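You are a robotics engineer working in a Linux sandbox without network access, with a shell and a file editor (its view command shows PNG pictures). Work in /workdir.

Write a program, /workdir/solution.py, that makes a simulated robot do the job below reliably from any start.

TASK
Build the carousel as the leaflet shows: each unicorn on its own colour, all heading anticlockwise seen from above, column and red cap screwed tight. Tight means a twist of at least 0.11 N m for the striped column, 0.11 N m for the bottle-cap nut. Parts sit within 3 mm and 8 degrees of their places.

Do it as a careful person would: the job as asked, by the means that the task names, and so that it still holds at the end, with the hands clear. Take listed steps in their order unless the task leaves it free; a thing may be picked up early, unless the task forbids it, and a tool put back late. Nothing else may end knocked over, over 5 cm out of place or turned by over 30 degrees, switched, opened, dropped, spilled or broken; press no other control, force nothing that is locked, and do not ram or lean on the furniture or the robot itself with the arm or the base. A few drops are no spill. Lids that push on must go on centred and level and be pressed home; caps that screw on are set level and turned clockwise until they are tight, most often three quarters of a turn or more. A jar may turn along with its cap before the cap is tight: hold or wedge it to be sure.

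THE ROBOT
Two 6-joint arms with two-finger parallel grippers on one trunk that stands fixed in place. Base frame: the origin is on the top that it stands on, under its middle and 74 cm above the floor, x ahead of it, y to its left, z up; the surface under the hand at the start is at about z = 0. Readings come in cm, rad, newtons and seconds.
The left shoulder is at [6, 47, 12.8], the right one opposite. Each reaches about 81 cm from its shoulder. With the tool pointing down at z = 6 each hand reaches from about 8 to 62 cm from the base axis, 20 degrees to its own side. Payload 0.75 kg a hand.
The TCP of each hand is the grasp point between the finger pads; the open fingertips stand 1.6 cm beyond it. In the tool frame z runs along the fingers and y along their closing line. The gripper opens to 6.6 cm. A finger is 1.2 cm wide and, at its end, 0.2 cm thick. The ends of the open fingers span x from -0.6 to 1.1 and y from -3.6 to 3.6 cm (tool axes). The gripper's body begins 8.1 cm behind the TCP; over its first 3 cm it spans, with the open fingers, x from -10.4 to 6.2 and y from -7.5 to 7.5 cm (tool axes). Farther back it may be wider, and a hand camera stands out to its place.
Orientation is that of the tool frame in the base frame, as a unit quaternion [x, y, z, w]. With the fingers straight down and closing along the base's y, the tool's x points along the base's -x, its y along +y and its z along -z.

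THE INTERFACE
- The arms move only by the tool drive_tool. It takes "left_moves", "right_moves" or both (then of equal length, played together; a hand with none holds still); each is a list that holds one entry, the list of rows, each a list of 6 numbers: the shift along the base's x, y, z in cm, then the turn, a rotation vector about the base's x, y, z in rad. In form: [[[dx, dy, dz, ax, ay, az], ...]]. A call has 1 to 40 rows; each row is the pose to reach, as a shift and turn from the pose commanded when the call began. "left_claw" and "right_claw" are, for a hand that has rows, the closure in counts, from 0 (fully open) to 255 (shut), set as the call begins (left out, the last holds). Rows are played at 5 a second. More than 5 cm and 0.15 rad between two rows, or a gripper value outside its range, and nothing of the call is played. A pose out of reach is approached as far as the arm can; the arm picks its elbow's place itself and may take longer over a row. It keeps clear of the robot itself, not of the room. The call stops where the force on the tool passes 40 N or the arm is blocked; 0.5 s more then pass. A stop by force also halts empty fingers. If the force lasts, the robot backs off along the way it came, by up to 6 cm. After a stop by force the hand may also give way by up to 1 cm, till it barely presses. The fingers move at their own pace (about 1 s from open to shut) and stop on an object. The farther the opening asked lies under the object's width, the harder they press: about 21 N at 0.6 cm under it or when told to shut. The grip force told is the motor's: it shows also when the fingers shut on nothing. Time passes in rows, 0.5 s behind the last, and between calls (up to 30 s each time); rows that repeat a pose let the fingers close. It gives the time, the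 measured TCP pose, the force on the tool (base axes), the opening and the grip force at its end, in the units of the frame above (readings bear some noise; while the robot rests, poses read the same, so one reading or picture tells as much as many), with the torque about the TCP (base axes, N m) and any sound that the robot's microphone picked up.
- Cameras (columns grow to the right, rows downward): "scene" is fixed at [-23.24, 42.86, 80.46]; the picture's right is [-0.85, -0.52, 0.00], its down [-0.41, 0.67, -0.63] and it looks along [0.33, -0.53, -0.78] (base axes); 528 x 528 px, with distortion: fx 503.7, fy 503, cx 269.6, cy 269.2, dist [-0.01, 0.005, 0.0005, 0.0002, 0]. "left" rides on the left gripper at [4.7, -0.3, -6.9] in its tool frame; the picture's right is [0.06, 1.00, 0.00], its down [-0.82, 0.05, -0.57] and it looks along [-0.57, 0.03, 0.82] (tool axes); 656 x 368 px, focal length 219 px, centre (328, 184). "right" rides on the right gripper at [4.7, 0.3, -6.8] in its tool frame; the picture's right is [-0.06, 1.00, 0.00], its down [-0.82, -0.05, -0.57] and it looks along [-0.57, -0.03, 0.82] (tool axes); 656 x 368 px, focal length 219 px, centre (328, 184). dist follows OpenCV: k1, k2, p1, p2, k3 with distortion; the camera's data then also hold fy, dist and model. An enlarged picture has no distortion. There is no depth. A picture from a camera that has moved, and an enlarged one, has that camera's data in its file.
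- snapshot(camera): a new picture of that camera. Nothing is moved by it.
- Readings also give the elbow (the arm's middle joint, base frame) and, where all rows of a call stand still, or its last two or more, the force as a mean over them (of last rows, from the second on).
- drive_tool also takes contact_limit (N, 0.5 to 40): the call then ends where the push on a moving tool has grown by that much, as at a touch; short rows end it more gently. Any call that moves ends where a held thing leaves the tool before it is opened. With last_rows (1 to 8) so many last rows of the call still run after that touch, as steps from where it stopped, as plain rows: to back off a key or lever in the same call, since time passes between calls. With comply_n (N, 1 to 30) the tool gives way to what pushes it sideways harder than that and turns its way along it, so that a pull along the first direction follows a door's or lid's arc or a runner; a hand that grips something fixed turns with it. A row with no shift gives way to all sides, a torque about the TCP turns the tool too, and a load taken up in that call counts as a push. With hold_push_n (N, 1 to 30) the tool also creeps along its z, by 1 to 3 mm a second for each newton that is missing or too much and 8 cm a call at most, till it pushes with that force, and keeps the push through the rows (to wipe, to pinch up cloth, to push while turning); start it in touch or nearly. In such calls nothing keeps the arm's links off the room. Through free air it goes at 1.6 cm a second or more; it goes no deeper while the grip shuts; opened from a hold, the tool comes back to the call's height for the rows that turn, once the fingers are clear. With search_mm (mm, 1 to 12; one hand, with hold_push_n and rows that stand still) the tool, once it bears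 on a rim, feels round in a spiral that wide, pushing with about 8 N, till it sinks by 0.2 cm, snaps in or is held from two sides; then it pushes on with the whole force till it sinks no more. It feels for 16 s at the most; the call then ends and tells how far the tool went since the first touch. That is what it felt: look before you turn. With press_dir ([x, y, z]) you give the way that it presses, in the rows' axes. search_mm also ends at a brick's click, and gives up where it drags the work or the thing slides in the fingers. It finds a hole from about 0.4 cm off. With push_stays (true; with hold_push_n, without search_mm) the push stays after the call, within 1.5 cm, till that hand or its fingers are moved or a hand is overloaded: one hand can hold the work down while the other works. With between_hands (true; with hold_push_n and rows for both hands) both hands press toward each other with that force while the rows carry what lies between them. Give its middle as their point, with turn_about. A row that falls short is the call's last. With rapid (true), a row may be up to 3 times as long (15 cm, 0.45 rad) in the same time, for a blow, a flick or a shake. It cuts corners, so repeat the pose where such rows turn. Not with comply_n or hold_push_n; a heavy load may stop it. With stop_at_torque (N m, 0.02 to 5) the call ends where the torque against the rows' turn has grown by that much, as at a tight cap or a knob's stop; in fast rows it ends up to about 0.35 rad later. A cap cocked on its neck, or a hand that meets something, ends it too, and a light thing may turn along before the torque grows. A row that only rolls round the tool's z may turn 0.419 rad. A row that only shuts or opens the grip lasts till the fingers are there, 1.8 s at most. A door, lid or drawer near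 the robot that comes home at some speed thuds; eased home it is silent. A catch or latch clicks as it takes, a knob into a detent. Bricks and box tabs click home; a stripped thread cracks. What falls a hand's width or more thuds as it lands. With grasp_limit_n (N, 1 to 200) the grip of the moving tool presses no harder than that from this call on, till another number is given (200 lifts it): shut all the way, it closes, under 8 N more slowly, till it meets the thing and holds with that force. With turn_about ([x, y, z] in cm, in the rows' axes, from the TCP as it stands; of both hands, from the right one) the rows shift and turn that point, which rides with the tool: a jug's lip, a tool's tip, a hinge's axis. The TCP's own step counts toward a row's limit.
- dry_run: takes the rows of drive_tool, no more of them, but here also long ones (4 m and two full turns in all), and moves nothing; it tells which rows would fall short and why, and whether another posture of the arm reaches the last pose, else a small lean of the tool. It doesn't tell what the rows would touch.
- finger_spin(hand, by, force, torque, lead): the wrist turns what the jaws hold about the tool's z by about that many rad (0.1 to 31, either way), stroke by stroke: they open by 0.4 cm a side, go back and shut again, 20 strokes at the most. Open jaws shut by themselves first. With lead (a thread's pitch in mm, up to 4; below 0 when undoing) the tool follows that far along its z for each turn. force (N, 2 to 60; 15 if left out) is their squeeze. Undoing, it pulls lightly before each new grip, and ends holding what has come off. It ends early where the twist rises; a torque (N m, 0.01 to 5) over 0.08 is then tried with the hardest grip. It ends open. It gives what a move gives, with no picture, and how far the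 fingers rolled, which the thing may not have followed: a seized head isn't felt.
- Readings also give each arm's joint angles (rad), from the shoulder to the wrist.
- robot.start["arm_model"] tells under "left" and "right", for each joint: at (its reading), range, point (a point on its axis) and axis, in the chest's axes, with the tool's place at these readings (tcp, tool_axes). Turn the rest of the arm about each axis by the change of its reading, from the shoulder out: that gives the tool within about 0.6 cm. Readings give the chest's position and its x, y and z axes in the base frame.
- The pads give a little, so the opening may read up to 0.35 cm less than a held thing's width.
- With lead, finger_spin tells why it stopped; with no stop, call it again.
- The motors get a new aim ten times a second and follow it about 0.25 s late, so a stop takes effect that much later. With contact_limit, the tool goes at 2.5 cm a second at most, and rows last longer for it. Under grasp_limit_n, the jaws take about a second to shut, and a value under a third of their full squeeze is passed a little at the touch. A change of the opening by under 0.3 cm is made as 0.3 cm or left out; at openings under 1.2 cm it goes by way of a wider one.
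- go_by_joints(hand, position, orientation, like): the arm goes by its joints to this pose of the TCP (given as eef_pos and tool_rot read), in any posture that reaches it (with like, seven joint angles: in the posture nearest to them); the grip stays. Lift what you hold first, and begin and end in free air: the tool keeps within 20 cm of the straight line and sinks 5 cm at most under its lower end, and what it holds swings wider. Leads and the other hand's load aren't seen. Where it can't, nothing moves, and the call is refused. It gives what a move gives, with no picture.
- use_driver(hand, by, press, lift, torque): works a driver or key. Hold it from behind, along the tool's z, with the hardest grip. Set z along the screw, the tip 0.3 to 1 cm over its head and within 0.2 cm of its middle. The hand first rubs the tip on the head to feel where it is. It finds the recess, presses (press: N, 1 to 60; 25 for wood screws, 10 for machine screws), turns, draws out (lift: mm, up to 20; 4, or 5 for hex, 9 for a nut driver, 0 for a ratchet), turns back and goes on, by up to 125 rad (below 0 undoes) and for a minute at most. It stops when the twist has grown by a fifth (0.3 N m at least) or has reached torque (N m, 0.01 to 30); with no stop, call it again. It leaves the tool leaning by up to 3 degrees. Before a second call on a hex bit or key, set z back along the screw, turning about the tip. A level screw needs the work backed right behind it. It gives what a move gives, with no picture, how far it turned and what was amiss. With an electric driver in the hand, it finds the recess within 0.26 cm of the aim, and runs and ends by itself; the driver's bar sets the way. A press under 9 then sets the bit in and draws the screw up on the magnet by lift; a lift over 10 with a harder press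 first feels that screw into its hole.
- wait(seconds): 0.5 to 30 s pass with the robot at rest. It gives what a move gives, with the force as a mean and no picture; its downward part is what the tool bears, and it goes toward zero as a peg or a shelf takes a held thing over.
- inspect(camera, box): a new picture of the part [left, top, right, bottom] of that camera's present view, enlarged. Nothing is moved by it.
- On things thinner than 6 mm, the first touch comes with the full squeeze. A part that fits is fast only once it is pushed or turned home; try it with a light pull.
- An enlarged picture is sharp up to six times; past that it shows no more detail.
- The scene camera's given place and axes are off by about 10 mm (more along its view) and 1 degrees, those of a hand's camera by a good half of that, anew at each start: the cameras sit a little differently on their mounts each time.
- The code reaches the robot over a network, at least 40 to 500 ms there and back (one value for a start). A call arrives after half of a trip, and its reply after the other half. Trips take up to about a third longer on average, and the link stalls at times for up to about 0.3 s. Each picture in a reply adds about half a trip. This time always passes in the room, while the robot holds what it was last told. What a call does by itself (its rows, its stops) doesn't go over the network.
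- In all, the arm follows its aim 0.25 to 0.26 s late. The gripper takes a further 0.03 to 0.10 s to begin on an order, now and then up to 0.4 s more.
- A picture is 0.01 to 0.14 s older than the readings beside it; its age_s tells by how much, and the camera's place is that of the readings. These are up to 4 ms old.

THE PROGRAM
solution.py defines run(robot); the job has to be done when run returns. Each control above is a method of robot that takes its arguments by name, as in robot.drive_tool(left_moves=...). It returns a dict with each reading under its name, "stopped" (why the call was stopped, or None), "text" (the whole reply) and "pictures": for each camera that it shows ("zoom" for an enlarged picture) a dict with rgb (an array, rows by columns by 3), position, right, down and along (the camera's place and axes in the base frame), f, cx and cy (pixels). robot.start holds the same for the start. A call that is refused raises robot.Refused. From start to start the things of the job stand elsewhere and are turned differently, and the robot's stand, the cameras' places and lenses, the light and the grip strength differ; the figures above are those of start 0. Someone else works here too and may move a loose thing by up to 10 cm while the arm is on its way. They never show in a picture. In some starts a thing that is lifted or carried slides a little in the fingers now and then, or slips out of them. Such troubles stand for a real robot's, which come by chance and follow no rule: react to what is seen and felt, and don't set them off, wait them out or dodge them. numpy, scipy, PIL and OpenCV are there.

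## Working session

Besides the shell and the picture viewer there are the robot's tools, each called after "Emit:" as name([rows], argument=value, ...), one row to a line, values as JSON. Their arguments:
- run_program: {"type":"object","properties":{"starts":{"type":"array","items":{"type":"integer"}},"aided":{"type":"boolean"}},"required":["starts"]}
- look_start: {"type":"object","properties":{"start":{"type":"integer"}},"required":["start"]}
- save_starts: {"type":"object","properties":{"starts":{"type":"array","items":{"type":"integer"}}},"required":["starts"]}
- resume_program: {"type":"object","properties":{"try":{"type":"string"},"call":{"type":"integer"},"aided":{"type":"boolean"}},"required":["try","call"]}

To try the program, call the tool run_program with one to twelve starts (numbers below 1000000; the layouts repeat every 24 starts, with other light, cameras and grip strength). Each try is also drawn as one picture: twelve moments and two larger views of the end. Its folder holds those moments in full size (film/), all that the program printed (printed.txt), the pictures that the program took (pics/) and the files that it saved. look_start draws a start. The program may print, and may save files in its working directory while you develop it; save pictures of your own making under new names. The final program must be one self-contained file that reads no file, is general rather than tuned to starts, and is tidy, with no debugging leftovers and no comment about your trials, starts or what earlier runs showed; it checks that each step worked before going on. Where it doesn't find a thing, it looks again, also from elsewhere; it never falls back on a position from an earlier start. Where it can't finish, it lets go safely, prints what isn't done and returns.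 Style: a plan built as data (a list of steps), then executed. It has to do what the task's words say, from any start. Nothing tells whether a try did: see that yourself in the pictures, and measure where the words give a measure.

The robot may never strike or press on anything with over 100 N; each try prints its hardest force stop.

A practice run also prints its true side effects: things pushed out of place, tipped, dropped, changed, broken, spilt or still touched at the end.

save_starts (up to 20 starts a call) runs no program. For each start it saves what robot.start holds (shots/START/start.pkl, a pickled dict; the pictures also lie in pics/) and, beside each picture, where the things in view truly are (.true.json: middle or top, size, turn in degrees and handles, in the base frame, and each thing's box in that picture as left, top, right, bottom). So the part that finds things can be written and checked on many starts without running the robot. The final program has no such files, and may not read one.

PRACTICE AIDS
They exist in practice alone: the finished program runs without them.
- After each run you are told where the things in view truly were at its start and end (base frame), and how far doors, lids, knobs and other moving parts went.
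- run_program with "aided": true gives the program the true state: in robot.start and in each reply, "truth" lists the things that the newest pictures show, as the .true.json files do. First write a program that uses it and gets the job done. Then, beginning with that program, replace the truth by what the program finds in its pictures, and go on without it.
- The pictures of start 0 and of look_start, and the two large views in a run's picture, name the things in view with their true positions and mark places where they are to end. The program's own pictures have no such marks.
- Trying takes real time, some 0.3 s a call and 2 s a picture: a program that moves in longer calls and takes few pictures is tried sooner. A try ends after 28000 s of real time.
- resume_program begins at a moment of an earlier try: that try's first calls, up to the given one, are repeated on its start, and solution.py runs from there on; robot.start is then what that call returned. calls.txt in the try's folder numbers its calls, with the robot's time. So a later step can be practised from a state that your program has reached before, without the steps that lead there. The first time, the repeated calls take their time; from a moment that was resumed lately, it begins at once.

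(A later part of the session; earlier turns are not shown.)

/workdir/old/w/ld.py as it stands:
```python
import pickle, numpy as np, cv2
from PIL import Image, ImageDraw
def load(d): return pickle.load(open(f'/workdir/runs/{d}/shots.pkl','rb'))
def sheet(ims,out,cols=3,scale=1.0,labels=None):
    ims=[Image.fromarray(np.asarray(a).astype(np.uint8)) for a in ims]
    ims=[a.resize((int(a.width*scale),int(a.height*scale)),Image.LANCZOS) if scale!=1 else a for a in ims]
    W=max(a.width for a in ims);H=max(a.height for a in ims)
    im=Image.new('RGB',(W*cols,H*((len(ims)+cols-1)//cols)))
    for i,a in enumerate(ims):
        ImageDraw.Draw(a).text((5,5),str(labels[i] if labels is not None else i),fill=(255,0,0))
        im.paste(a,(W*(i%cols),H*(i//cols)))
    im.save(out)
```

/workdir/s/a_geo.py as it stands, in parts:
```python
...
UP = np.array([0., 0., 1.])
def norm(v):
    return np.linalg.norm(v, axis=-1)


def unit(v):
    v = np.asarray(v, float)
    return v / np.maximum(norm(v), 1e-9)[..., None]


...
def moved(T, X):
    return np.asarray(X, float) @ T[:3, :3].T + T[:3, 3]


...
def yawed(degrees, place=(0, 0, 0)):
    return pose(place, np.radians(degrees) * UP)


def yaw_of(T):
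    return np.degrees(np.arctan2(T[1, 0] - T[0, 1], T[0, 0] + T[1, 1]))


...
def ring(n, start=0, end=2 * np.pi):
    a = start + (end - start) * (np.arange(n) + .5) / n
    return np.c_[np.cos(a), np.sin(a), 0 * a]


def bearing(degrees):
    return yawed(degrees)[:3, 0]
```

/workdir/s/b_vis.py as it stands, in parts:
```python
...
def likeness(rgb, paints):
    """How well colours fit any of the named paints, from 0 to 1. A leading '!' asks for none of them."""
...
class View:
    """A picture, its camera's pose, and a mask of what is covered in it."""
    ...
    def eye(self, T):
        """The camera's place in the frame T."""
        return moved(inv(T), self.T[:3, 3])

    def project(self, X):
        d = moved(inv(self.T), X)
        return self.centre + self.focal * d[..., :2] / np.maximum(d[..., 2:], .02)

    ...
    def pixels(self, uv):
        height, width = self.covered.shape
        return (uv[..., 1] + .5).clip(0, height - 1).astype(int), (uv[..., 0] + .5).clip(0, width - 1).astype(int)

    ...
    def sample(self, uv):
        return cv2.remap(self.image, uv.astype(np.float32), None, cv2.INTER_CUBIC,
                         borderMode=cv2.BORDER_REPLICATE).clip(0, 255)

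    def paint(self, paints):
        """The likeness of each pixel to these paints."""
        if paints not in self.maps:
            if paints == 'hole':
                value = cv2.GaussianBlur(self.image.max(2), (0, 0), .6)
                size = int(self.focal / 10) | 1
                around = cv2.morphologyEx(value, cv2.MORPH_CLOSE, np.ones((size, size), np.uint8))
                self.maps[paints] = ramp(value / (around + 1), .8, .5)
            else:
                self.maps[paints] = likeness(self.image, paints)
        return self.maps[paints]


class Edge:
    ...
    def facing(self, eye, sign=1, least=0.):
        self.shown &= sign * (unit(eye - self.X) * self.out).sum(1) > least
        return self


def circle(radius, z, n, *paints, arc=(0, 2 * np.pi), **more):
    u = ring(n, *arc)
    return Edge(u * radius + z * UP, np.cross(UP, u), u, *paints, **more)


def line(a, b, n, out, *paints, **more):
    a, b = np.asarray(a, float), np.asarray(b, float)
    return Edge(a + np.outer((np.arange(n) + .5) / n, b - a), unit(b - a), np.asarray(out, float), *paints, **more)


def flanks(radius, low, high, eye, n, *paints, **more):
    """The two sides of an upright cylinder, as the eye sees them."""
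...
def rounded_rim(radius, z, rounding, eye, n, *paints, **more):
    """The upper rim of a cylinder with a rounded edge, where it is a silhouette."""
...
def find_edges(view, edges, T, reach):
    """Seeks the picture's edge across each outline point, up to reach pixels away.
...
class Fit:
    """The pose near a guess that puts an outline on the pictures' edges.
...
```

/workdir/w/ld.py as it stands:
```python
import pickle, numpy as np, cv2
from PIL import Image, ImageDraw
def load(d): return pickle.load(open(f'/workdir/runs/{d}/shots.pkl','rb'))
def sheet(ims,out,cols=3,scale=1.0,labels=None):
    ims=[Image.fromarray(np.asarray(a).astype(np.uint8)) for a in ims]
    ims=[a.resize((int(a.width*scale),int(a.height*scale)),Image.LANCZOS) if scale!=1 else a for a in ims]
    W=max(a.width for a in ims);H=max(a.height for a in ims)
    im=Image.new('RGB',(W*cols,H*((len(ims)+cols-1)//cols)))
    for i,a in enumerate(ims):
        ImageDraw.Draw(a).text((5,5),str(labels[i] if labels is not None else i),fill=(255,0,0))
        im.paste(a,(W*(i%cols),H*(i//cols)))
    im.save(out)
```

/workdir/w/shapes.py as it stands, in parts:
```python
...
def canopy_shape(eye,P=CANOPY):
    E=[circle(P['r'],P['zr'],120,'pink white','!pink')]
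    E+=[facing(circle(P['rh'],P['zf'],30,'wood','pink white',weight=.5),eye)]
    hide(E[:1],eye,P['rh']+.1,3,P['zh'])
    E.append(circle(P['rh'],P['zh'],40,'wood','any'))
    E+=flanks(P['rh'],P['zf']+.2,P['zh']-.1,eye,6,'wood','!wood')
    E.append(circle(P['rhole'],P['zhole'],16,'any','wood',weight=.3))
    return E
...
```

```bash
cd /workdir/runs; cat 010_start1/printed.txt | head -66
```

```text
[ 1.3460008   0.06964497  1.87745656  0.17582085  0.69035919 -0.33253958]
went [0 0 0 0 0 0] [ -9 -11  22  18  10 -18] [-0.14, 1.19, 4.7, -0.4, 2.72, -0.05] [0.02, 0.77, -0.42]
x 0.40 [-11   3  -4   8   3 -15] [-14  -4  17  26   5 -32] [0.66, 0.7, 4.65, -0.15, 2.72, -0.02] [-0.19, 0.55, -0.44]
x 0.44 [-12   3  -4   9   3 -17] [-14  -4  15  26   5 -32] [0.65, 0.78, 4.33, -0.14, 2.41, -0.05] [-0.21, 0.52, -0.41]
x 0.48 [-13   3  -4   9   3 -18] [-14  -2  13  26   5 -32] [0.52, 1.15, 5.08, -0.19, 2.69, -0.02] [-0.24, 0.44, -0.36]
x 0.52 [-14   4  -5  10   3 -20] [-16  -2  11  26   5 -34] [1.0, 0.47, 3.65, -0.0, 1.96, -0.03] [-0.2, 0.41, -0.31]
x 0.56 [-15   4  -5  11   4 -21] [-18  -2  10  28   6 -35] [0.34, 1.55, 4.83, -0.31, 2.25, -0.09] [-0.19, 0.41, -0.28]
x 0.60 [-16   4  -5  12   4 -23] [-20   0  10  30   6 -39] [0.77, 0.52, 3.72, -0.09, 2.01, -0.04] [-0.13, 0.37, -0.28]
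x 0.64 [-17   5  -6  12   4 -24] [-20   0   8  30   6 -39] [0.86, 0.58, 3.82, -0.09, 2.07, -0.06] [-0.15, 0.34, -0.26]
x 0.68 [-18   5  -6  13   4 -26] [-21   2   6  30   6 -41] [0.74, 0.9, 4.01, -0.11, 1.86, -0.04] [-0.14, 0.34, -0.29]
x 0.72 [-19   5  -7  14   5 -27] [-21   2   6  30   6 -41] [0.63, 0.82, 3.57, -0.14, 1.68, -0.07] [-0.17, 0.31, -0.27]
x 0.76 [-21   5  -7  15   5 -29] [-23   2   4  30   8 -41] [1.07, 0.44, 3.12, 0.02, 1.67, -0.06] [-0.2, 0.29, -0.25]
x 0.80 [-22   6  -7  16   5 -30] [-25   2   4  32   8 -44] [0.68, 0.11, 2.44, -0.03, 1.31, -0.03] [-0.15, 0.28, -0.23]
x 0.84 [-23   6  -8  16   6 -32] [-25   2   3  32   8 -44] [0.56, 0.01, 2.01, -0.05, 1.09, -0.04] [-0.18, 0.27, -0.23]
x 0.88 [-24   6  -8  17   6 -33] [-25   3   3  32   8 -44] [0.49, -0.08, 1.67, -0.1, 0.91, -0.09] [-0.21, 0.26, -0.23]
x 0.80 [-22   6  -7  16   5 -30] [-25   3   3  32   8 -44] [0.77, 0.0, 1.41, 0.04, 0.77, -0.06] [-0.13, 0.26, -0.22]
x 0.72 [-19   5  -7  14   5 -27] [-25   3   3  32   8 -44] [-0.21, -0.23, 1.13, -0.1, 0.6, 0.01] [-0.05, 0.25, -0.23]
x 0.64 [-17   5  -6  12   4 -24] [-25   3   1  32   8 -44] [0.08, -0.05, 0.9, 0.02, 0.45, 0.03] [0.03, 0.25, -0.23]
x 0.56 [-15   4  -5  11   4 -21] [-21   3   1  30   8 -41] [-0.33, -0.19, 0.96, -0.1, 0.54, 0.01] [0.01, 0.22, -0.22]
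x 0.48 [-13   3  -4   9   3 -18] [-21   3   1  30   8 -41] [-0.3, -0.81, 0.62, -0.03, 0.53, 0.06] [0.08, 0.21, -0.23]
x 0.40 [-11   3  -4   8   3 -15] [-13   3   1  18   6 -27] [-0.39, -0.97, -0.82, -0.01, 0.08, 0.01] [-0.09, 0.18, -0.26]
x 0.32 [ -9   2  -3   6   2 -12] [-13   3   3  16   6 -27] [-0.35, -0.89, -0.75, 0.04, 0.06, 0.06] [-0.02, 0.17, -0.28]
x 0.24 [-6  2 -2  5  2 -9] [ -9   3   3  14   6 -21] [-0.41, -1.0, -1.36, 0.0, -0.39, -0.0] [-0.01, 0.15, -0.28]
x 0.16 [-4  1 -1  3  1 -6] [ -7   3   3  12   5 -20] [-0.28, -0.77, -1.17, 0.03, -0.27, 0.01] [-0.01, 0.16, -0.32]
x 0.08 [-2  1 -1  2  1 -3] [ -6   3   3  12   5 -16] [-0.53, -1.49, -1.94, -0.02, -0.51, -0.01] [0.0, 0.15, -0.32]
j3 [ 0  0  0 20  0  0] [ 0  3  4 23  5 -4] [-0.25, -0.43, -0.28, -0.12, 0.02, -0.05] [-0.04, 0.13, -0.37]
j3 [ 0  0  0 24  0  0] [ 0  5  4 30  5 -7] [0.07, -0.69, -1.08, 0.01, -0.27, -0.05] [-0.08, 0.14, -0.38]
j3 [ 0  0  0 28  0  0] [  0   5   4  37   5 -11] [0.22, -0.84, -0.16, -0.03, 0.28, -0.05] [-0.13, 0.13, -0.4]
j3 [ 0  0  0 32  0  0] [  0   5   4  44   5 -13] [0.22, -0.23, 0.22, -0.02, 0.31, -0.04] [-0.15, 0.12, -0.4]
j3 [ 0  0  0 36  0  0] [  0   5   4  44   3 -11] [0.04, -1.17, -2.04, -0.03, -0.63, -0.14] [-0.1, 0.14, -0.43]
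j3 [ 0  0  0 32  0  0] [ -2   5   6  46  -2 -14] [-0.14, -1.45, -2.16, 0.03, -0.58, -0.05] [-0.11, 0.06, -0.38]
j3 [ 0  0  0 28  0  0] [ -2   5   6  39  -2 -14] [0.14, -0.75, -2.12, 0.29, -0.82, 0.06] [-0.07, 0.08, -0.42]
j3 [ 0  0  0 24  0  0] [ -2   5   8  39  -2 -14] [-0.76, -0.81, -2.01, -0.01, -0.84, 0.04] [-0.12, 0.09, -0.43]
j3 [ 0  0  0 20  0  0] [ -2   5   8  32  -4 -13] [0.12, -0.06, -0.32, 0.1, -0.23, 0.01] [-0.1, 0.1, -0.46]
j3 [ 0  0  0 16  0  0] [ -2   5   8  32  -2 -14] [0.25, -0.59, -0.93, 0.13, -0.37, -0.02] [-0.11, 0.11, -0.46]
j3 [ 0  0  0 12  0  0] [ -2   5   8  26  -2 -14] [-0.4, -0.34, -0.56, -0.03, -0.31, 0.02] [-0.09, 0.11, -0.48]
j3 [0 0 0 8 0 0] [ -2   5   8  18  -2 -11] [-0.08, -0.36, -0.64, 0.06, -0.28, 0.02] [-0.03, 0.14, -0.47]
j3 [0 0 0 4 0 0] [ -2   5   8  18  -2 -11] [0.07, -0.7, -0.97, 0.08, -0.36, 0.01] [-0.09, 0.13, -0.47]
j5 [ 0  0  0  0  0 20] [-2  5  8  7 -1 12] [-0.14, 0.47, 1.53, -0.2, 0.55, -0.05] [-0.06, 0.17, -0.52]
j5 [ 0  0  0  0  0 24] [-2  5  8  7 -1 12] [-0.1, -0.33, 0.54, -0.1, 0.22, -0.02] [-0.06, 0.17, -0.52]
j5 [ 0  0  0  0  0 28] [-2  5  8  7 -1 19] [-0.21, -0.1, 0.13, -0.12, 0.12, -0.04] [-0.07, 0.16, -0.51]
j5 [ 0  0  0  0  0 32] [-2  5  8  7 -1 19] [-0.03, 0.29, 0.02, -0.1, -0.22, -0.07] [-0.07, 0.16, -0.52]
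j5 [ 0  0  0  0  0 36] [-2  5  8  7 -1 24] [0.07, 0.05, -0.34, -0.07, -0.31, -0.08] [-0.07, 0.17, -0.52]
j5 [ 0  0  0  0  0 32] [-2  5  8  7 -1 26] [-0.51, -0.19, 0.16, -0.23, 0.18, -0.05] [-0.07, 0.17, -0.52]
j5 [ 0  0  0  0  0 28] [-2  5  8  9 -4 26] [-0.55, -1.06, -1.9, -0.04, -0.57, -0.02] [-0.06, 0.12, -0.5]
j5 [ 0  0  0  0  0 24] [ 0  5 10  6 -4 22] [-0.34, -0.6, -1.29, 0.1, -0.7, 0.1] [-0.04, 0.14, -0.53]
j5 [ 0  0  0  0  0 20] [ 0  5 10  6 -4 22] [-0.2, -0.17, -0.68, 0.11, -0.43, 0.09] [-0.05, 0.15, -0.54]
j5 [ 0  0  0  0  0 16] [ 0  5 10  6 -4 22] [-0.31, -0.14, -0.82, 0.08, -0.51, 0.1] [-0.06, 0.16, -0.55]
j5 [ 0  0  0  0  0 12] [ 0  5 10  6 -1  7] [0.59, 0.94, 2.46, -0.04, 0.96, -0.05] [-0.1, 0.22, -0.58]
j5 [0 0 0 0 0 8] [0 5 8 6 1 7] [0.14, 0.6, 1.94, -0.13, 0.74, -0.04] [-0.1, 0.2, -0.56]
j5 [0 0 0 0 0 4] [ -2   5   8  14  -1 -11] [0.08, -1.01, -1.53, 0.01, -0.32, -0.07] [-0.15, 0.17, -0.55]
j4 [ 0  0  0  0 20  0] [-2  5 10 11 15 -9] [0.08, 0.15, 0.79, 0.06, 0.17, 0.05] [-0.07, 0.11, -0.49]
j4 [ 0  0  0  0 24  0] [-2  5 10  7 20 -6] [-0.39, 0.5, 1.13, -0.14, 0.23, 0.03] [-0.04, 0.16, -0.53]
j4 [ 0  0  0  0 28  0] [-2  5 10  7 20 -6] [0.21, 0.02, 0.14, 0.11, -0.05, 0.05] [-0.02, 0.1, -0.49]
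j4 [ 0  0  0  0 32  0] [-2  5 10  7 24 -6] [-0.61, -0.08, 0.57, -0.15, 0.09, 0.05] [-0.01, 0.06, -0.5]
j4 [ 0  0  0  0 36  0] [-2  5 10  6 31 -4] [-0.26, 0.3, 0.71, -0.06, 0.03, 0.03] [-0.01, 0.12, -0.52]
j4 [ 0  0  0  0 32  0] [ 0  5  8  6 31 -4] [-0.06, 0.51, 1.2, -0.03, 0.36, 0.04] [-0.03, 0.19, -0.55]
j4 [ 0  0  0  0 28  0] [ 0  5  8  6 31 -4] [-0.2, -0.0, 0.05, -0.05, 0.27, -0.0] [-0.06, 0.25, -0.58]
j4 [ 0  0  0  0 24  0] [ 0  5  8  6 31 -4] [0.32, 0.3, 2.08, -0.02, 1.31, 0.01] [-0.08, 0.29, -0.6]
j4 [ 0  0  0  0 20  0] [ -2   5   8  16  24 -13] [0.3, -0.78, -0.32, 0.02, 0.36, -0.05] [-0.15, 0.21, -0.53]
j4 [ 0  0  0  0 16  0] [ -2   5   6  16  24 -13] [1.13, 0.18, 1.57, 0.17, 1.01, -0.04] [-0.17, 0.27, -0.56]
j4 [ 0  0  0  0 12  0] [ -2   5   6  11  20 -13] [-0.15, 0.37, 1.06, -0.02, 0.79, 0.06] [-0.1, 0.27, -0.57]
j4 [0 0 0 0 8 0] [ -2   5   6  11  20 -13] [-0.18, -0.03, 0.9, -0.03, 0.79, 0.04] [-0.12, 0.33, -0.59]
j4 [0 0 0 0 4 0] [-2  5  6  9  6 -9] [0.22, 0.03, 0.53, 0.04, 0.48, 0.0] [-0.04, 0.17, -0.52]
j2 [ 0  0 20  0  0  0] [ -6   7  20  18   1 -16] [0.07, -0.81, -1.94, 0.18, -1.11, 0.05] [-0.0, -0.05, -0.21]
j2 [ 0  0 24  0  0  0] [ -6   7  25  18   1 -18] [-0.25, -1.22, -2.06, 0.12, -0.67, 0.04] [-0.01, -0.01, -0.28]
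```

```bash
cd /workdir/s; cat > ../w/lb.py <<'E'
import os,sys,pickle,glob
os.chdir('/workdir/w')
for f in sorted(glob.glob('/workdir/s/[a-z]_*.py')): exec(compile(open(f).read(),f,'exec'))
from ld import load,sheet
def r2(x,n=2): return np.round(np.asarray(x,float),n).tolist()
def show(T): return f'{r2(T[:3,3])} yaw {yaw_of(T):.1f} tilt {r2(np.degrees(T[:2,2]),1)}'
def view_of(s):
    if 'position' in s: return View(s)
    v=View.__new__(View); v.image=s['rgb'].astype(np.float32); v.focal=s['f']; v.centre=s['c']; v.T=s['T']; v.maps={}
    v.covered=np.unpackbits(s['covered'])[:v.image[...,0].size].reshape(v.image.shape[:2]); v.q=s.get('q'); return v
def truth(L,name):
    if isinstance(L,dict): L=L['start']['truth']
    return [x for x in L if name in x['name']][0]
def draw(view,outline,T,k=1,mask=False,reach=3):
    im=view.image.copy()
    if mask: im[view.covered>0]=im[view.covered>0]*.6+[0,0,80]
    im=cv2.resize(im.clip(0,255).astype(np.uint8),None,fx=k,fy=k,interpolation=cv2.INTER_CUBIC)
    if outline is None: return im
    E=outline(view.eye(T))
    dot=lambda u,c,r:cv2.circle(im,tuple(np.round(((u+.5)*k-.5)*16).astype(int)),r,c,-1,cv2.LINE_AA,4)
    for e in E:
        for u in view.project(moved(T,e.X[e.shown])):
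            if np.abs(u).max()<5000: dot(u,(255,0,0),14)
    for u in find_edges(view,E,T,reach)[0][1]: dot(u,(0,255,0),10)
    return im
E
cd ../w; python - <<'E'
exec(open('lb.py').read())
D=load('006_start1');S=D['shots']
def rect(v,T,name,k=100,x0=-3.5,x1=3.5,z0=-1,z1=8.5):
    xs=np.arange(x0,x1,1/k); zs=np.arange(z1,z0,-1/k); X,Z=np.meshgrid(xs,zs)
    P=np.stack([X,0*X,Z],-1); im=v.sample(v.project(moved(T,P))).astype(np.uint8)
    for x in range(-3,4): cv2.line(im,(int((x-x0)*k),0),(int((x-x0)*k),len(zs)),(255,0,0),1)
    for z in range(0,9): cv2.line(im,(0,int((z1-z)*k)),(len(xs),int((z1-z)*k)),(255,0,0),1)
    return im
v=View(S[1]); T=yawed(-92,(1.2,28.6,.6)); print(v.eye(T))
# anchor: the saddle pixel lies on the face, about 16 cm off
d=unit(np.r_[(np.array([369,187.])-v.centre)/v.focal,1])@v.T[:3,:3].T
p=v.T[:3,3]+d*norm(moved(T,[0,0,4.3])-v.T[:3,3]); T1=yawed(-92,p-[0,0,4.3]); print(p)
a=rect(v,T1,'a')
v=View(S[10]); print(S[10]['pose'][0],v.T[:3,3])
d=unit(np.r_[(np.array([292,128.])-v.centre)/v.focal,1])@v.T[:3,:3].T
p=v.T[:3,3]+d*21.; b=rect(v,yawed(0,p),'b')
sheet([a,b],'a.png',2)
E
```

```text
[  0.88885707 -15.13820112   8.87      ]
[ 0.93891415 29.79944679  4.32893173]
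[17.91 -5.92 18.91] [ 17.56 -14.22  19.71]
```

View /workdir/w/a.png

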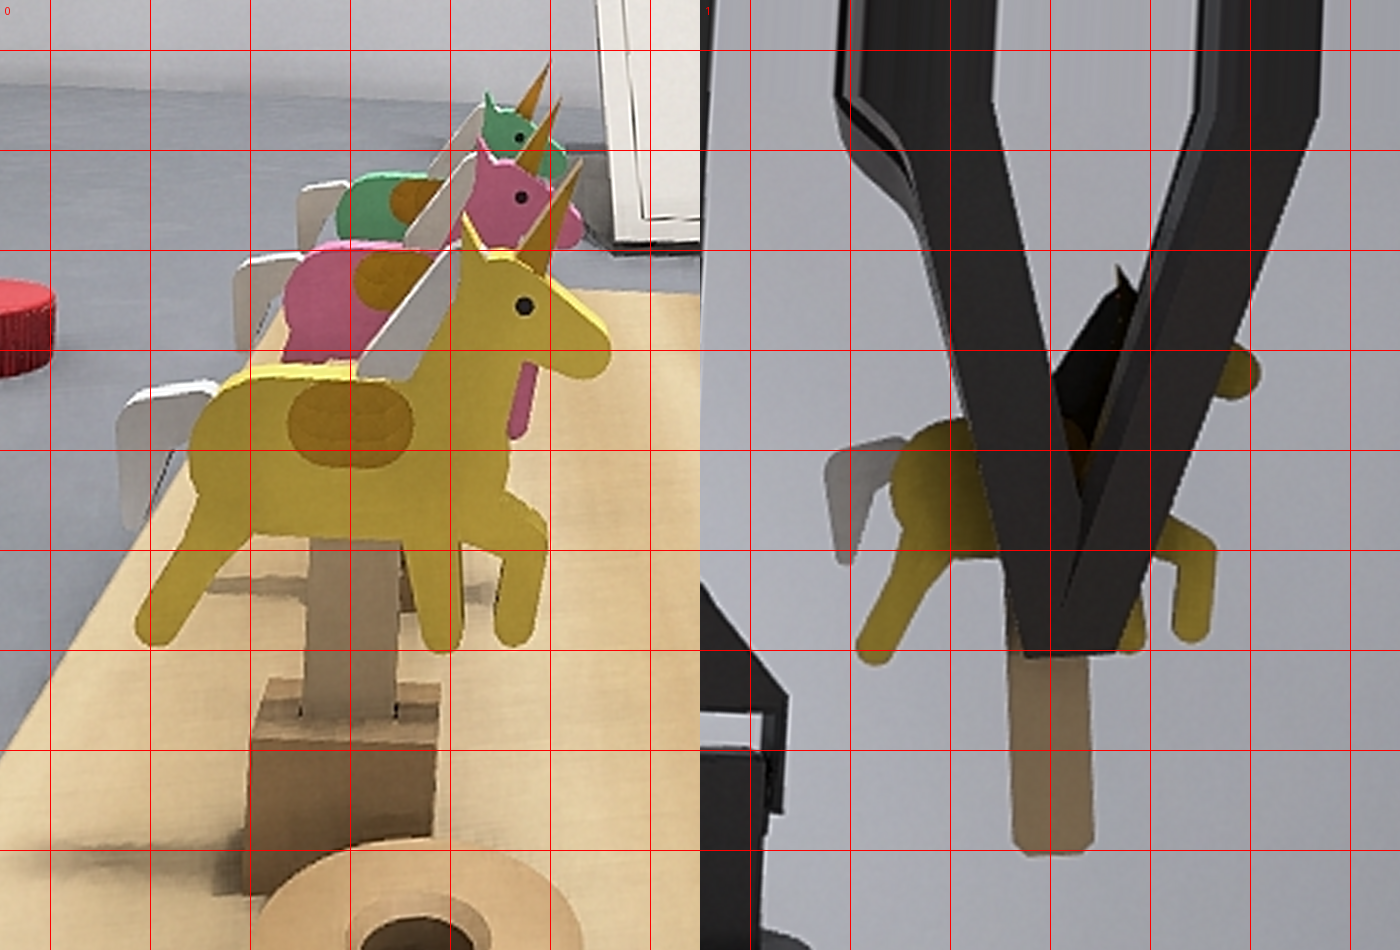

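```bash
cd /workdir/w; python - <<'E'
import numpy as np
pts=[(218,392,'white'),(140,400,'white'),(117,425,'white'),(125,528,'white'),(139,526,'white'),(170,452,'white'),(188,445,'coat'),(190,475,'coat'),(198,497,'coat'),(135,626,'coat'),(146,645,'coat'),(171,642,'coat'),(252,534,'coat'),(311,537,'wood'),
(403,541,'coat'),(423,645,'coat'),(441,655,'coat'),(461,646,'coat'),(462,542,'coat'),(502,558,'coat'),(494,635,'coat'),(512,648,'coat'),(533,639,'coat'),(547,527,'coat'),(502,492,'coat'),(510,460,'coat'),(507,390,'coat'),(525,359,'coat'),(585,381,'coat'),(608,366,'coat'),(607,331,'coat'),(542,274,'gold'),(580,163,'gold'),(518,262,'coat'),(484,260,'coat'),(464,215,'coat'),(462,250,'white'),(440,262,'white'),(360,379,'coat'),(245,377,'coat')]
P=np.array([[p[0]/100-3.5,8.5-p[1]/100] for p in pts]); o=np.array([.055,8.5-5.39])
a=np.radians(2.3);R=np.array([[np.cos(a),-np.sin(a)],[np.sin(a),np.cos(a)]])
Q=(P-o)@R.T*.972+[0,3.28]
print(Q.min(0),Q.max(0))
print(', '.join(f"({x:.2f}, {z:.2f}, '{p[2]}')" for (x,z),p in zip(Q,pts)))
E
```

```text
[-2.36082167  2.16878806] [2.38483879 7.01934893]
(-1.39, 4.65, 'white'), (-2.15, 4.55, 'white'), (-2.36, 4.29, 'white'), (-2.24, 3.30, 'white'), (-2.11, 3.32, 'white'), (-1.84, 4.05, 'white'), (-1.66, 4.13, 'coat'), (-1.63, 3.84, 'coat'), (-1.55, 3.63, 'coat'), (-2.11, 2.35, 'coat'), (-1.99, 2.17, 'coat'), (-1.75, 2.21, 'coat'), (-1.01, 3.29, 'coat'), (-0.43, 3.28, 'wood'), (0.46, 3.28, 'coat'), (0.70, 2.28, 'coat'), (0.88, 2.19, 'coat'), (1.07, 2.28, 'coat'), (1.04, 3.29, 'coat'), (1.43, 3.15, 'coat'), (1.38, 2.40, 'coat'), (1.56, 2.28, 'coat'), (1.76, 2.38, 'coat'), (1.86, 3.47, 'coat'), (1.40, 3.79, 'coat'), (1.47, 4.11, 'coat'), (1.41, 4.79, 'coat'), (1.58, 5.09, 'coat'), (2.17, 4.90, 'coat'), (2.38, 5.06, 'coat'), (2.36, 5.40, 'coat'),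 (1.71, 5.93, 'gold'), (2.03, 7.02, 'gold'), (1.47, 6.03, 'coat'), (1.14, 6.04, 'coat'), (0.93, 6.47, 'coat'), (0.92, 6.13, 'white'), (0.71, 6.00, 'white'), (-0.02, 4.84, 'coat'), (-1.14, 4.81, 'coat')
```

```bash
cd /workdir/s; cat > c_parts.py <<'E'


# ---------------------------------------------------------------- the parts
# Each has its origin in the middle of its underside. level is where that lies in the finished carousel.

COLOURS = ['pink', 'yellow', 'green', 'blue', 'purple']  # the deck's fields, anticlockwise
STUD = .39
SLOT_RADIUS, SLOT_TOP = 5.37, 1.62


def rings(n, *sizes):
    return np.concatenate([ring(n) * radius + z * UP for radius, z in sizes])


def stud_outline(low, top, eye):
    end = circle(.29, top, 16, '!wood').facing(eye, -1, .2)
    return flanks(STUD, low + .3, top - .2, eye, 20, '!wood') + [end]


def bore_outline(top):
    return [circle(.44, top - .11, 20, darker=1), circle(.56, top, 20, 'wood', 'wood', weight=.3)]


class Part:
    """A round part made of upright cylinders: radius, bottom, top, and the place of the axis if it is off the middle."""
    name, solids, level, turns = '', [], 0., [0]

    def __init__(self):
        self.T = None
        self.cylinders = [(solid + (0, 0))[:5] for solid in self.solids]
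        self.hulls = [rings(12, (r, low), (r, high)) + [x, y, 0] for r, low, high, x, y in self.cylinders]

    @property
    def size(self):
        return np.ptp(np.concatenate(self.hulls), axis=0).max()

    def frame(self, T, margin=1.):
        """Points around the part at pose T, for a picture to take in."""
        points = np.concatenate(self.hulls)
        return moved(T, points + margin * np.sign(points - points.mean(0)))

    def distance(self, X):
        """How far points lie outside the part."""
        sides = np.array([(norm(X[:, :2] - [x, y]) - r, np.maximum(low - X[:, 2], X[:, 2] - high))
                          for r, low, high, x, y in self.cylinders])
        return (np.linalg.norm(sides.clip(0), axis=1) + sides.max(1).clip(None, 0)).min(0)

    def hides(self, X, eye, shrink=0.):
        """Whether the part stands between points and the eye."""
        way, hidden = eye - X, np.zeros(len(X), bool)
        rise = np.where(np.abs(way[:, 2]) < 1e-6, 1e-6, way[:, 2])
        for r, low, high, x, y in self.cylinders:
            enter, leave = np.sort([(low + shrink - X[:, 2]) / rise, (high - shrink - X[:, 2]) / rise], axis=0).clip(0, 1)
            off = X[:, :2] - [x, y]
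            nearest = np.clip(-(off * way[:, :2]).sum(1) / (norm(way[:, :2]) ** 2 + 1e-9), enter, leave)
            hidden |= (leave > enter) & (norm(off + way[:, :2] * nearest[:, None]) < r - shrink)
        return hidden

    def outline(self, eye):
        edges = self.edges(eye)
        hidden = self.hides(np.concatenate([edge.X for edge in edges]), eye, .12)
        for edge, gone in zip(edges, np.split(hidden, np.cumsum([len(edge.X) for edge in edges]))):
            edge.shown &= ~gone
        return edges


class Base(Part):
    name, solids = 'base', [(8, 0, 1.8), (7.7, 1.8, 2.2), (7.18, 2.2, 2.7), (6.9, 2.7, 3.03), (STUD + .15, 3.03, 7.6)]
    spots = [(rings(6, (3, 3), (6, 3)), 'wood', 1), (rings(16, (7.4, 2.2)), 'wood', 1), (rings(20, (9.2, 1.5)), '!wood', .85)]

    def edges(self, eye):
        upper = rounded_rim(7.18, 3.03, .44, eye, 90, 'wood', '!wood')
        behind = upper.X + (upper.X - eye) * ((upper.X[:, 2] - 2.1) / (eye[2] - upper.X[:, 2]))[:, None]
        upper.shown &= norm(behind[:, :2]) > 8
        return [rounded_rim(8, 2.2, .445, eye, 90, 'wood', '!wood'), upper,
                circle(7.18, 2.2, 70, 'wood', 'wood', weight=.3).facing(eye, 1, .3),
                circle(STUD, 3.03, 12, '!wood', 'wood', weight=.5).facing(eye)] + stud_outline(3.03, 7.6, eye)

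    def outline(self, eye):
        edges = self.edges(eye)
        for edge in edges[:3]:
            edge.shown &= ~self.hides(edge.X, eye, .12)
        return edges


class Spacer(Part):
    name, solids, level = 'spacer', [(1.3, 0, 1.4)], 3.03
    spots = [(rings(3, (.15, 1.25)), 'hole', .9), (rings(10, (.95, 1.4)), 'wood', 1), (rings(10, (.95, 1.4)), '!hole', .9)]

    def edges(self, eye):
        return [circle(1.3, 1.4, 50, 'wood'), circle(1.3, 0, 50, 'wood', weight=.4).facing(eye, 1, .1),
                *flanks(1.3, .1, 1.3, eye, 8, 'wood'), *bore_outline(1.4)]


class Deck(Part):
    name, level, turns = 'deck', 4.43, range(0, 360, 15)
    solids = [(6.9, 0, .46), (1.385, .46, 2)] + [(.95, .46, SLOT_TOP, *(SLOT_RADIUS * bearing(72 * k)[:2])) for k in range(5)]
    spots = [(np.array([r * bearing(72 * k + a) + .46 * UP for r in (2.8, 5.9) for a in (-22, 22)]), colour, 1)
             for k, colour in enumerate(COLOURS)]

    @staticmethod
    def slot(colour):
        """Where the unicorn of that colour stands on the deck."""
        return yawed(72 * COLOURS.index(colour)) @ yawed(90, (SLOT_RADIUS, 0, .46))

    def edges(self, eye):
        edges = [circle(6.9, .46, 70, 'white', '!white', weight=.3).facing(eye, -1), circle(1.385, 2, 40, 'wood'),
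                 *bore_outline(2)]
        half = np.pi / 5 - .037
        for k, colour in enumerate(COLOURS):
            middle = 2 * np.pi * k / 5
            edges.append(circle(6.694, .46, 20, colour, '!' + colour, arc=(middle - .93 * half, middle + .93 * half)))
            for sign in (-1, 1):
                u = bearing(np.degrees(middle + sign * half))
                edges.append(line(2 * u + .46 * UP, 6.5 * u + .46 * UP, 14, sign * np.cross(UP, u), colour, '!' + colour))
                u, v = bearing(72 * k), bearing(72 * k + 90)
                mouth = u * SLOT_RADIUS + SLOT_TOP * UP
                for out, along, n in ((.2 * u, .38 * v, 8), (.468 * v, .12 * u, 3)):
                    edges.append(line(mouth + sign * out - along, mouth + sign * out + along, n, sign * unit(out),
                                      'any', colour, darker=1))
        return edges


class Column(Part):
    name, solids, level = 'column', [(1.25, 0, 9), (STUD, 9, 12.4)], 6.43
    side = np.outer(np.linspace(.5, 6.5, 13), UP)
    spots = [(side, 'purple', .3), (side, 'white', .25), (rings(8, (.85, 9)), 'wood', .6),
             (rings(10, (2.2, 9)), '!purple', .85)]

    def edges(self, eye):
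        return [circle(1.25, 9, 40, 'wood'), circle(1.25, 0, 40, weight=.5).facing(eye, 1, .05),
                *flanks(1.25, .3, 8.7, eye, 40, 'purple white'), *stud_outline(9, 12.4, eye)]


class Canopy(Part):
    name, level = 'canopy', 13.
    solids = [(7.2, 0, .96), (5.2, .96, 1.7), (3.2, 1.7, 2.5), (1.348, 2.5, 4.8)]
    roof = np.r_[rings(17, (3.5, 2.4)), rings(23, (6.3, 1.3))]
    spots = [(roof, 'pink', .35), (roof, 'white', .3), (roof, 'pink white', .9), (rings(6, (.95, 4.8)), 'wood', .9),
             (rings(14, (8.3, .5)), '!pink', 1)]

    def edges(self, eye):
        return [circle(7.2, .96, 120, 'pink white', '!pink'), circle(1.348, 4.8, 40, 'wood'),
                circle(1.348, 3.19, 30, 'wood', 'pink white', weight=.5).facing(eye),
                *flanks(1.348, 3.4, 4.7, eye, 6, 'wood', '!wood'), *bore_outline(4.8)]


class Cap(Part):
    name, solids, level = 'cap', [(1.5, 0, 1.4)], 17.8
    spots = [(rings(4, (.4, 1.4), (1.1, 1.4)), 'red', 1), (rings(10, (2.6, .7)), '!red', .9)]

    def edges(self, eye):
        return [circle(1.47, 1.37, 50, 'red', '!red').facing(eye, -1), circle(1.47, 1.37, 50, 'red', weight=.3).facing(eye),
                circle(1.5, 0, 50, 'red', '!red').facing(eye), *flanks(1.5, .1, 1.25, eye, 8, 'red', '!red')]


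class Unicorn(Part):
    """A flat figure on a stick, heading along its x."""
    turns = range(0, 360, 20)
    # Runs of its rim: paint, half the thickness, corners (x, z).
    rim = [('wood', .16, [(-.45, 3.3), (-.45, .12), (-.33, 0), (.33, 0), (.45, .12)]),
           ('coat', .18, [(.45, 3.3), (.71, 2.29), (.89, 2.2), (1.08, 2.29), (1.05, 3.31), (1.45, 3.17), (1.4, 2.41),
                          (1.58, 2.29), (1.78, 2.39), (1.88, 3.49), (1.42, 3.82), (1.49, 4.14), (1.43, 4.83), (1.6, 5.13),
                          (2.2, 4.94), (2.41, 5.1), (2.39, 5.45)]),
           ('gold', .13, [(1.73, 5.98), (2.05, 7.08)]),
           ('coat', .18, [(1.49, 6.08), (1.15, 6.09), (.94, 6.53)]),
           ('white', .15, [(.93, 6.18), (.72, 6.05)]),
           ('coat', .18, [(-.02, 4.88), (-1.15, 4.85)]),
           ('white', .15, [(-1.41, 4.69), (-2.18, 4.59), (-2.39, 4.32), (-2.27, 3.32), (-2.14, 3.34), (-1.86, 4.08)]),
           ('coat', .18, [(-1.68, 4.16), (-1.65, 3.87), (-1.57, 3.65), (-2.14, 2.36), (-2.01, 2.18), (-1.77, 2.22),
                          (-1.02, 3.31)])]
    solids = [(.45, 0, 3.3), (.8, 2.2, 4.8, -1.6, 0), (.8, 3.3, 5.5), (.8, 2.2, 7.1, 1.6, 0)]

    def __init__(self, colour):
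        super().__init__()
        self.colour, self.name = colour, f'{colour} unicorn'
        self.corners = np.array([(x, 0, z) for _, _, run in self.rim for x, z in run])
        self.sides = [(colour if paint == 'coat' else paint, half) for paint, half, run in self.rim for _ in run]
        self.hulls = [np.r_[part + [0, .2, 0], part - [0, .2, 0]] for part in (self.corners[:6], self.corners[5:])]
        figure = np.ones((500, 500), np.uint8)
        cv2.fillPoly(figure, [np.round(self.corners[:, ::2] * 40 + [250, 100]).astype(np.int32)], 0)
        self.outside = (cv2.distanceTransform(figure, cv2.DIST_L2, 5) - cv2.distanceTransform(1 - figure, cv2.DIST_L2, 5)) / 40
        body = [(-1.3, 4.2), (-.9, 3.7), (0, 3.6), (.9, 3.8), (1, 4.5), (1.2, 5.3), (1.9, 5.4), (-1.8, 2.6), (1.6, 2.9)]
        self.spots = [(np.array([(x, 0, z) for x, z in body]), colour, .7),
                      (np.array([(x, y, 6) for x in (-1.5, 0) for y in (-1.3, 1.3)] + [(-3.4, 0, 4), (3.4, 0, 4)]),
                       '!' + colour, .7),
                      (np.array([(-2.1, 0, 4.3), (.45, 0, 5.4), (1.75, 0, 6.4)]), '!' + colour, .7)]

    def off_rim(self, X):
        cell = X[..., ::2] * 40 + [250, 100]
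        within = cell.clip(0, 499)
        return self.outside[within[..., 1].astype(int), within[..., 0].astype(int)] + norm(cell - within) / 40

    def distance(self, X):
        return np.hypot(self.off_rim(X).clip(0), (np.abs(X[:, 1]) - .2).clip(0))

    def hides(self, X, eye, shrink=0.):
        way = unit(eye - X)
        drift = np.where(np.abs(way[:, 1]) < 1e-4, 1e-4, way[:, 1])
        half = .2 - shrink / 1.6
        enter, leave = np.sort([(-half - X[:, 1]) / drift, (half - X[:, 1]) / drift], axis=0).clip(0, norm(X) + 7)
        rays = X + way * np.linspace(enter, leave, 24)[..., None]
        return (leave > enter) & (self.off_rim(rays) < .05 - shrink).any(0)

    def edges(self, eye):
        near = np.array([0, np.sign(eye[1]) or 1, 0])
        ends = np.roll(self.corners, -1, 0)
        outs = unit(np.cross([0, 1, 0], ends - self.corners))
        seen = ((eye - self.corners) * outs).sum(1) > 0
        edges = []
        for k, (a, b, out, (paint, half)) in enumerate(zip(self.corners, ends, outs, self.sides)):
            paints = (paint, 'any' if paint in ('wood', 'white') else '!' + paint)
            a, b, n = .95 * a + .05 * b, .05 * a + .95 * b, int(norm(b - a) / .12) + 2
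            if seen[k]:
                edges.append(line(a - half * near, b - half * near, n, -near, *paints))
            if seen[k] != (abs(eye[1]) > half):
                edges.append(line(a + half * near, b + half * near, n, near if seen[k] else out, *paints))
            corner, before = self.corners[k], self.sides[k - 1][0]
            if seen[k] and seen[k - 1] and before != paint:
                edges.append(line(corner - .08 * near, corner + .08 * near, 3, unit(a - b), paint, before))
        return edges


class Mast(Part):
    name, solids = 'mast', [(5.7, 0, 8), (3.3, 8, 70)]


# ---------------------------------------------------------------- finding parts

def paint_scores(views, part, places, turn):
    """How much the pictures look like the part at each of these places, from 0 to 1."""
    total, count = np.zeros(len(places)), np.zeros(len(places))
    for view in views:
        score, shown = np.ones(len(places)), []
        for points, paint, expected in part.spots:
            uv = view.project(places[:, None] + moved(turn, points))
            sees, match = view.sees(uv), view.paint(paint.lstrip('!'))[view.pixels(uv)]
            match = 1 - match if paint[0] == '!' else match
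            score *= np.minimum((match * sees).sum(1) / np.maximum(sees.sum(1), 1) / expected, 1.05)
            shown.append(sees.mean(1))
        good = (np.min(shown, axis=0) > .3) & (np.mean(shown, axis=0) > .6)
        total += score * good
        count += good
    return total / (count + .2)


def candidates(views, part, low, high, most=4):
    """The likeliest upright poses of a part between two corners, best first, with their scores."""
    step = np.clip(part.size / 12, .25, 1.)
    places = np.stack(np.meshgrid(*[np.arange(a, b + .01, step) for a, b in zip(low, high)]), -1).reshape(-1, 3)
    points, paint, _ = part.spots[0]
    hint = sum(view.paint(paint)[view.pixels(view.project(places + points.mean(0) * UP))] for view in views)
    places = places[hint > .2] if part.size < 8 else places
    if not len(places):
        return []
    scores = np.array([paint_scores(views, part, places, yawed(turn)) for turn in part.turns])
    found = []
    while len(found) < most and scores.max() > .08:
        turn, k = np.unravel_index(scores.argmax(), scores.shape)
        found.append((scores[turn, k], yawed(part.turns[turn], places[k])))
        scores[:, norm(places - places[k]) < part.size / 2] = 0
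    return found
E
python - <<'E'
import re
s=open('/workdir/s/b_vis.py').read()
s=s.replace("int(self.focal / 10) | 1","int(self.focal / 9) | 1")
open('/workdir/s/b_vis.py','w').write(s)
E
cd ../w; cat > t1.py <<'E'
exec(open('lb.py').read())
import time
D=load(sys.argv[1]);S=D['shots']
jobs=[(Deck(),'deck',(4,7)),(Spacer(),'spacer',(10,11)),(Cap(),'nut',(12,13)),(Column(),'column',(14,15)),(Unicorn('yellow'),'yellow',(16,17,18,19)),(Canopy(),'striped canopy',(2,))]
ims=[];lab=[]
for part,name,idx in jobs:
    tr=truth(D,name); c=np.array(tr['centre']); c[2]=tr['foot_top_z'][0]
    for i in idx:
        v=view_of(S[i]); 
        if S[i]['opening']<1:
            v.covered[:]=cv2.dilate((likeness(v.image,'black')>.5).astype(np.uint8),np.ones((3,3)))
        t=time.time(); C=candidates([v],part,c-[5,5,0],c+[5,5,0]); t1=time.time()-t
        if not C: print(name,i,'none'); continue
        t=time.time()
        F=[Fit([v],part.outline,C[0][1]@yawed(y),(1,(.15,.15,.3)),(16,10,5,3,2)) for y in ((0,180) if 'uni' in part.name else (0,))]
        f=max(F,key=lambda f:f.support)
        print(name,i,[round(c[0],2) for c in C],show(C[0][1]),'->',show(f.T),'share %.2f sup %.0f'%(f.share,f.support),r2(f.spread),'%.2f %.2f'%(t1,time.time()-t),c,tr['yaw'],tr['tilt'])
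        ims.append(draw(v,part.outline,f.T));lab.append(i)
sheet(ims,'a.png',3,1,lab)
E
python t1.py 008_start1
```

```text
deck 4 [np.float64(0.83)] [1.0, -23.7, 0.6] yaw 105.0 tilt [0.0, 0.0] -> [0.76, -23.57, 0.4] yaw 100.0 tilt [3.6, 1.1] share 0.80 sup 209 [0.0, 0.0, 0.01, 0.0, 0.0, 0.0] 0.04 0.09 [  2.  -22.7   0.6] -170.0 0
deck 7 [np.float64(0.58)] [1.0, -21.7, 0.6] yaw 105.0 tilt [0.0, 0.0] -> [0.85, -22.05, 0.89] yaw 99.3 tilt [3.0, -2.4] share 0.82 sup 192 [0.0, 0.01, 0.01, 0.0, 0.0, 0.0] 0.04 0.08 [  2.  -22.7   0.6] -170.0 0
spacer 10 [np.float64(0.54), np.float64(0.37), np.float64(0.31), np.float64(0.26)] [2.0, 27.05, 0.6] yaw 0.0 tilt [0.0, 0.0] -> [2.07, 27.24, 0.78] yaw 0.0 tilt [-3.1, 1.4] share 0.09 sup 9 [0.03, 0.05, 0.15, 0.02, 0.02, 0.3] 0.02 0.02 [-2.  27.8  0.6] -107.0 0
spacer 11 [np.float64(0.92), np.float64(0.79), np.float64(0.72), np.float64(0.49)] [-2.75, 27.55, 0.6] yaw 0.0 tilt [0.0, 0.0] -> [-2.88, 27.61, 0.22] yaw -0.4 tilt [2.5, 0.3] share 0.84 sup 50 [0.02, 0.03, 0.04, 0.01, 0.01, 0.3] 0.02 0.02 [-2.  27.8  0.6] -107.0 0
nut 12 [np.float64(0.5)] [18.35, 37.1, 0.0] yaw 0.0 tilt [0.0, 0.0] -> [18.43, 37.19, -0.01] yaw -0.0 tilt [0.4, -0.6] share 0.04 sup 1 [0.64, 0.21, 0.98, 0.13, 0.14, 0.3] 0.00 0.02 [19.6 38.1  0. ] 113.0 0
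nut 13 [np.float64(0.81), np.float64(0.36)] [18.1, 38.6, 0.0] yaw 0.0 tilt [0.0, 0.0] -> [18.08, 38.56, -0.02] yaw 0.0 tilt [-0.1, -0.3] share 0.02 sup 1 [0.21, 0.31, 0.68, 0.12, 0.12, 0.3] 0.01 0.02 [19.6 38.1  0. ] 113.0 0
column 14 [np.float64(1.01)] [19.0, 19.0, 0.6] yaw 0.0 tilt [0.0, 0.0] -> [19.52, 18.89, 0.48] yaw -0.0 tilt [-0.9, 1.0] share 0.19 sup 13 [0.03, 0.12, 0.43, 0.01, 0.01, 0.3] 0.01 0.02 [21.  19.   0.6] 88.0 0
column 15 [np.float64(0.51)] [18.0, 22.0, 0.6] yaw 0.0 tilt [0.0, 0.0] -> [18.19, 22.01, 0.86] yaw 0.3 tilt [1.7, -1.2] share 0.30 sup 22 [0.26, 0.26, 0.23, 0.03, 0.03, 0.3] 0.01 0.02 [21.  19.   0.6] 88.0 0
yellow 16 [np.float64(0.96)] [0.33, 30.09, 0.6] yaw -160.0 tilt [0.0, 0.0] -> [0.44, 30.03, 0.85] yaw -158.0 tilt [-2.7, -1.2] share 0.13 sup 24 [0.42, 0.13, 0.42, 0.01, 0.04, 0.04] 0.01 0.16 [ 1.2 28.6  0.6] -92.0 2
yellow 17 [np.float64(0.96)] [0.33, 30.09, 0.6] yaw -100.0 tilt [0.0, 0.0] -> [0.63, 30.26, 0.33] yaw -96.1 tilt [2.3, -2.1] share 0.30 sup 61 [0.04, 0.05, 0.08, 0.01, 0.01, 0.01] 0.01 0.21 [ 1.2 28.6  0.6] -92.0 2
yellow 18 [np.float64(0.96)] [0.92, 30.09, 0.6] yaw -100.0 tilt [0.0, 0.0] -> [0.75, 30.02, 0.3] yaw -92.4 tilt [0.9, -1.6] share 0.63 sup 86 [0.07, 0.03, 0.15, 0.0, 0.01, 0.01] 0.01 0.19 [ 1.2 28.6  0.6] -92.0 2
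yellow 19 [np.float64(0.4)] [0.92, 30.09, 0.6] yaw -100.0 tilt [0.0, 0.0] -> [0.83, 30.18, 0.75] yaw -94.7 tilt [1.0, -0.4] share 0.43 sup 58 [0.45, 0.01, 0.34, 0.0, 0.09, 0.0] 0.01 0.17 [ 1.2 28.6  0.6] -92.0 2
striped canopy 2 [np.float64(1.01), np.float64(0.26), np.float64(0.23)] [19.5, -19.4, 0.6] yaw 0.0 tilt [0.0, 0.0] -> [19.76, -19.18, 0.48] yaw -4.1 tilt [3.6, -0.7] share 0.82 sup 87 [0.24, 0.09, 0.84, 0.01, 0.01, 0.1] 0.02 0.03 [ 22.5 -19.4   0.6] 90.0 0
```

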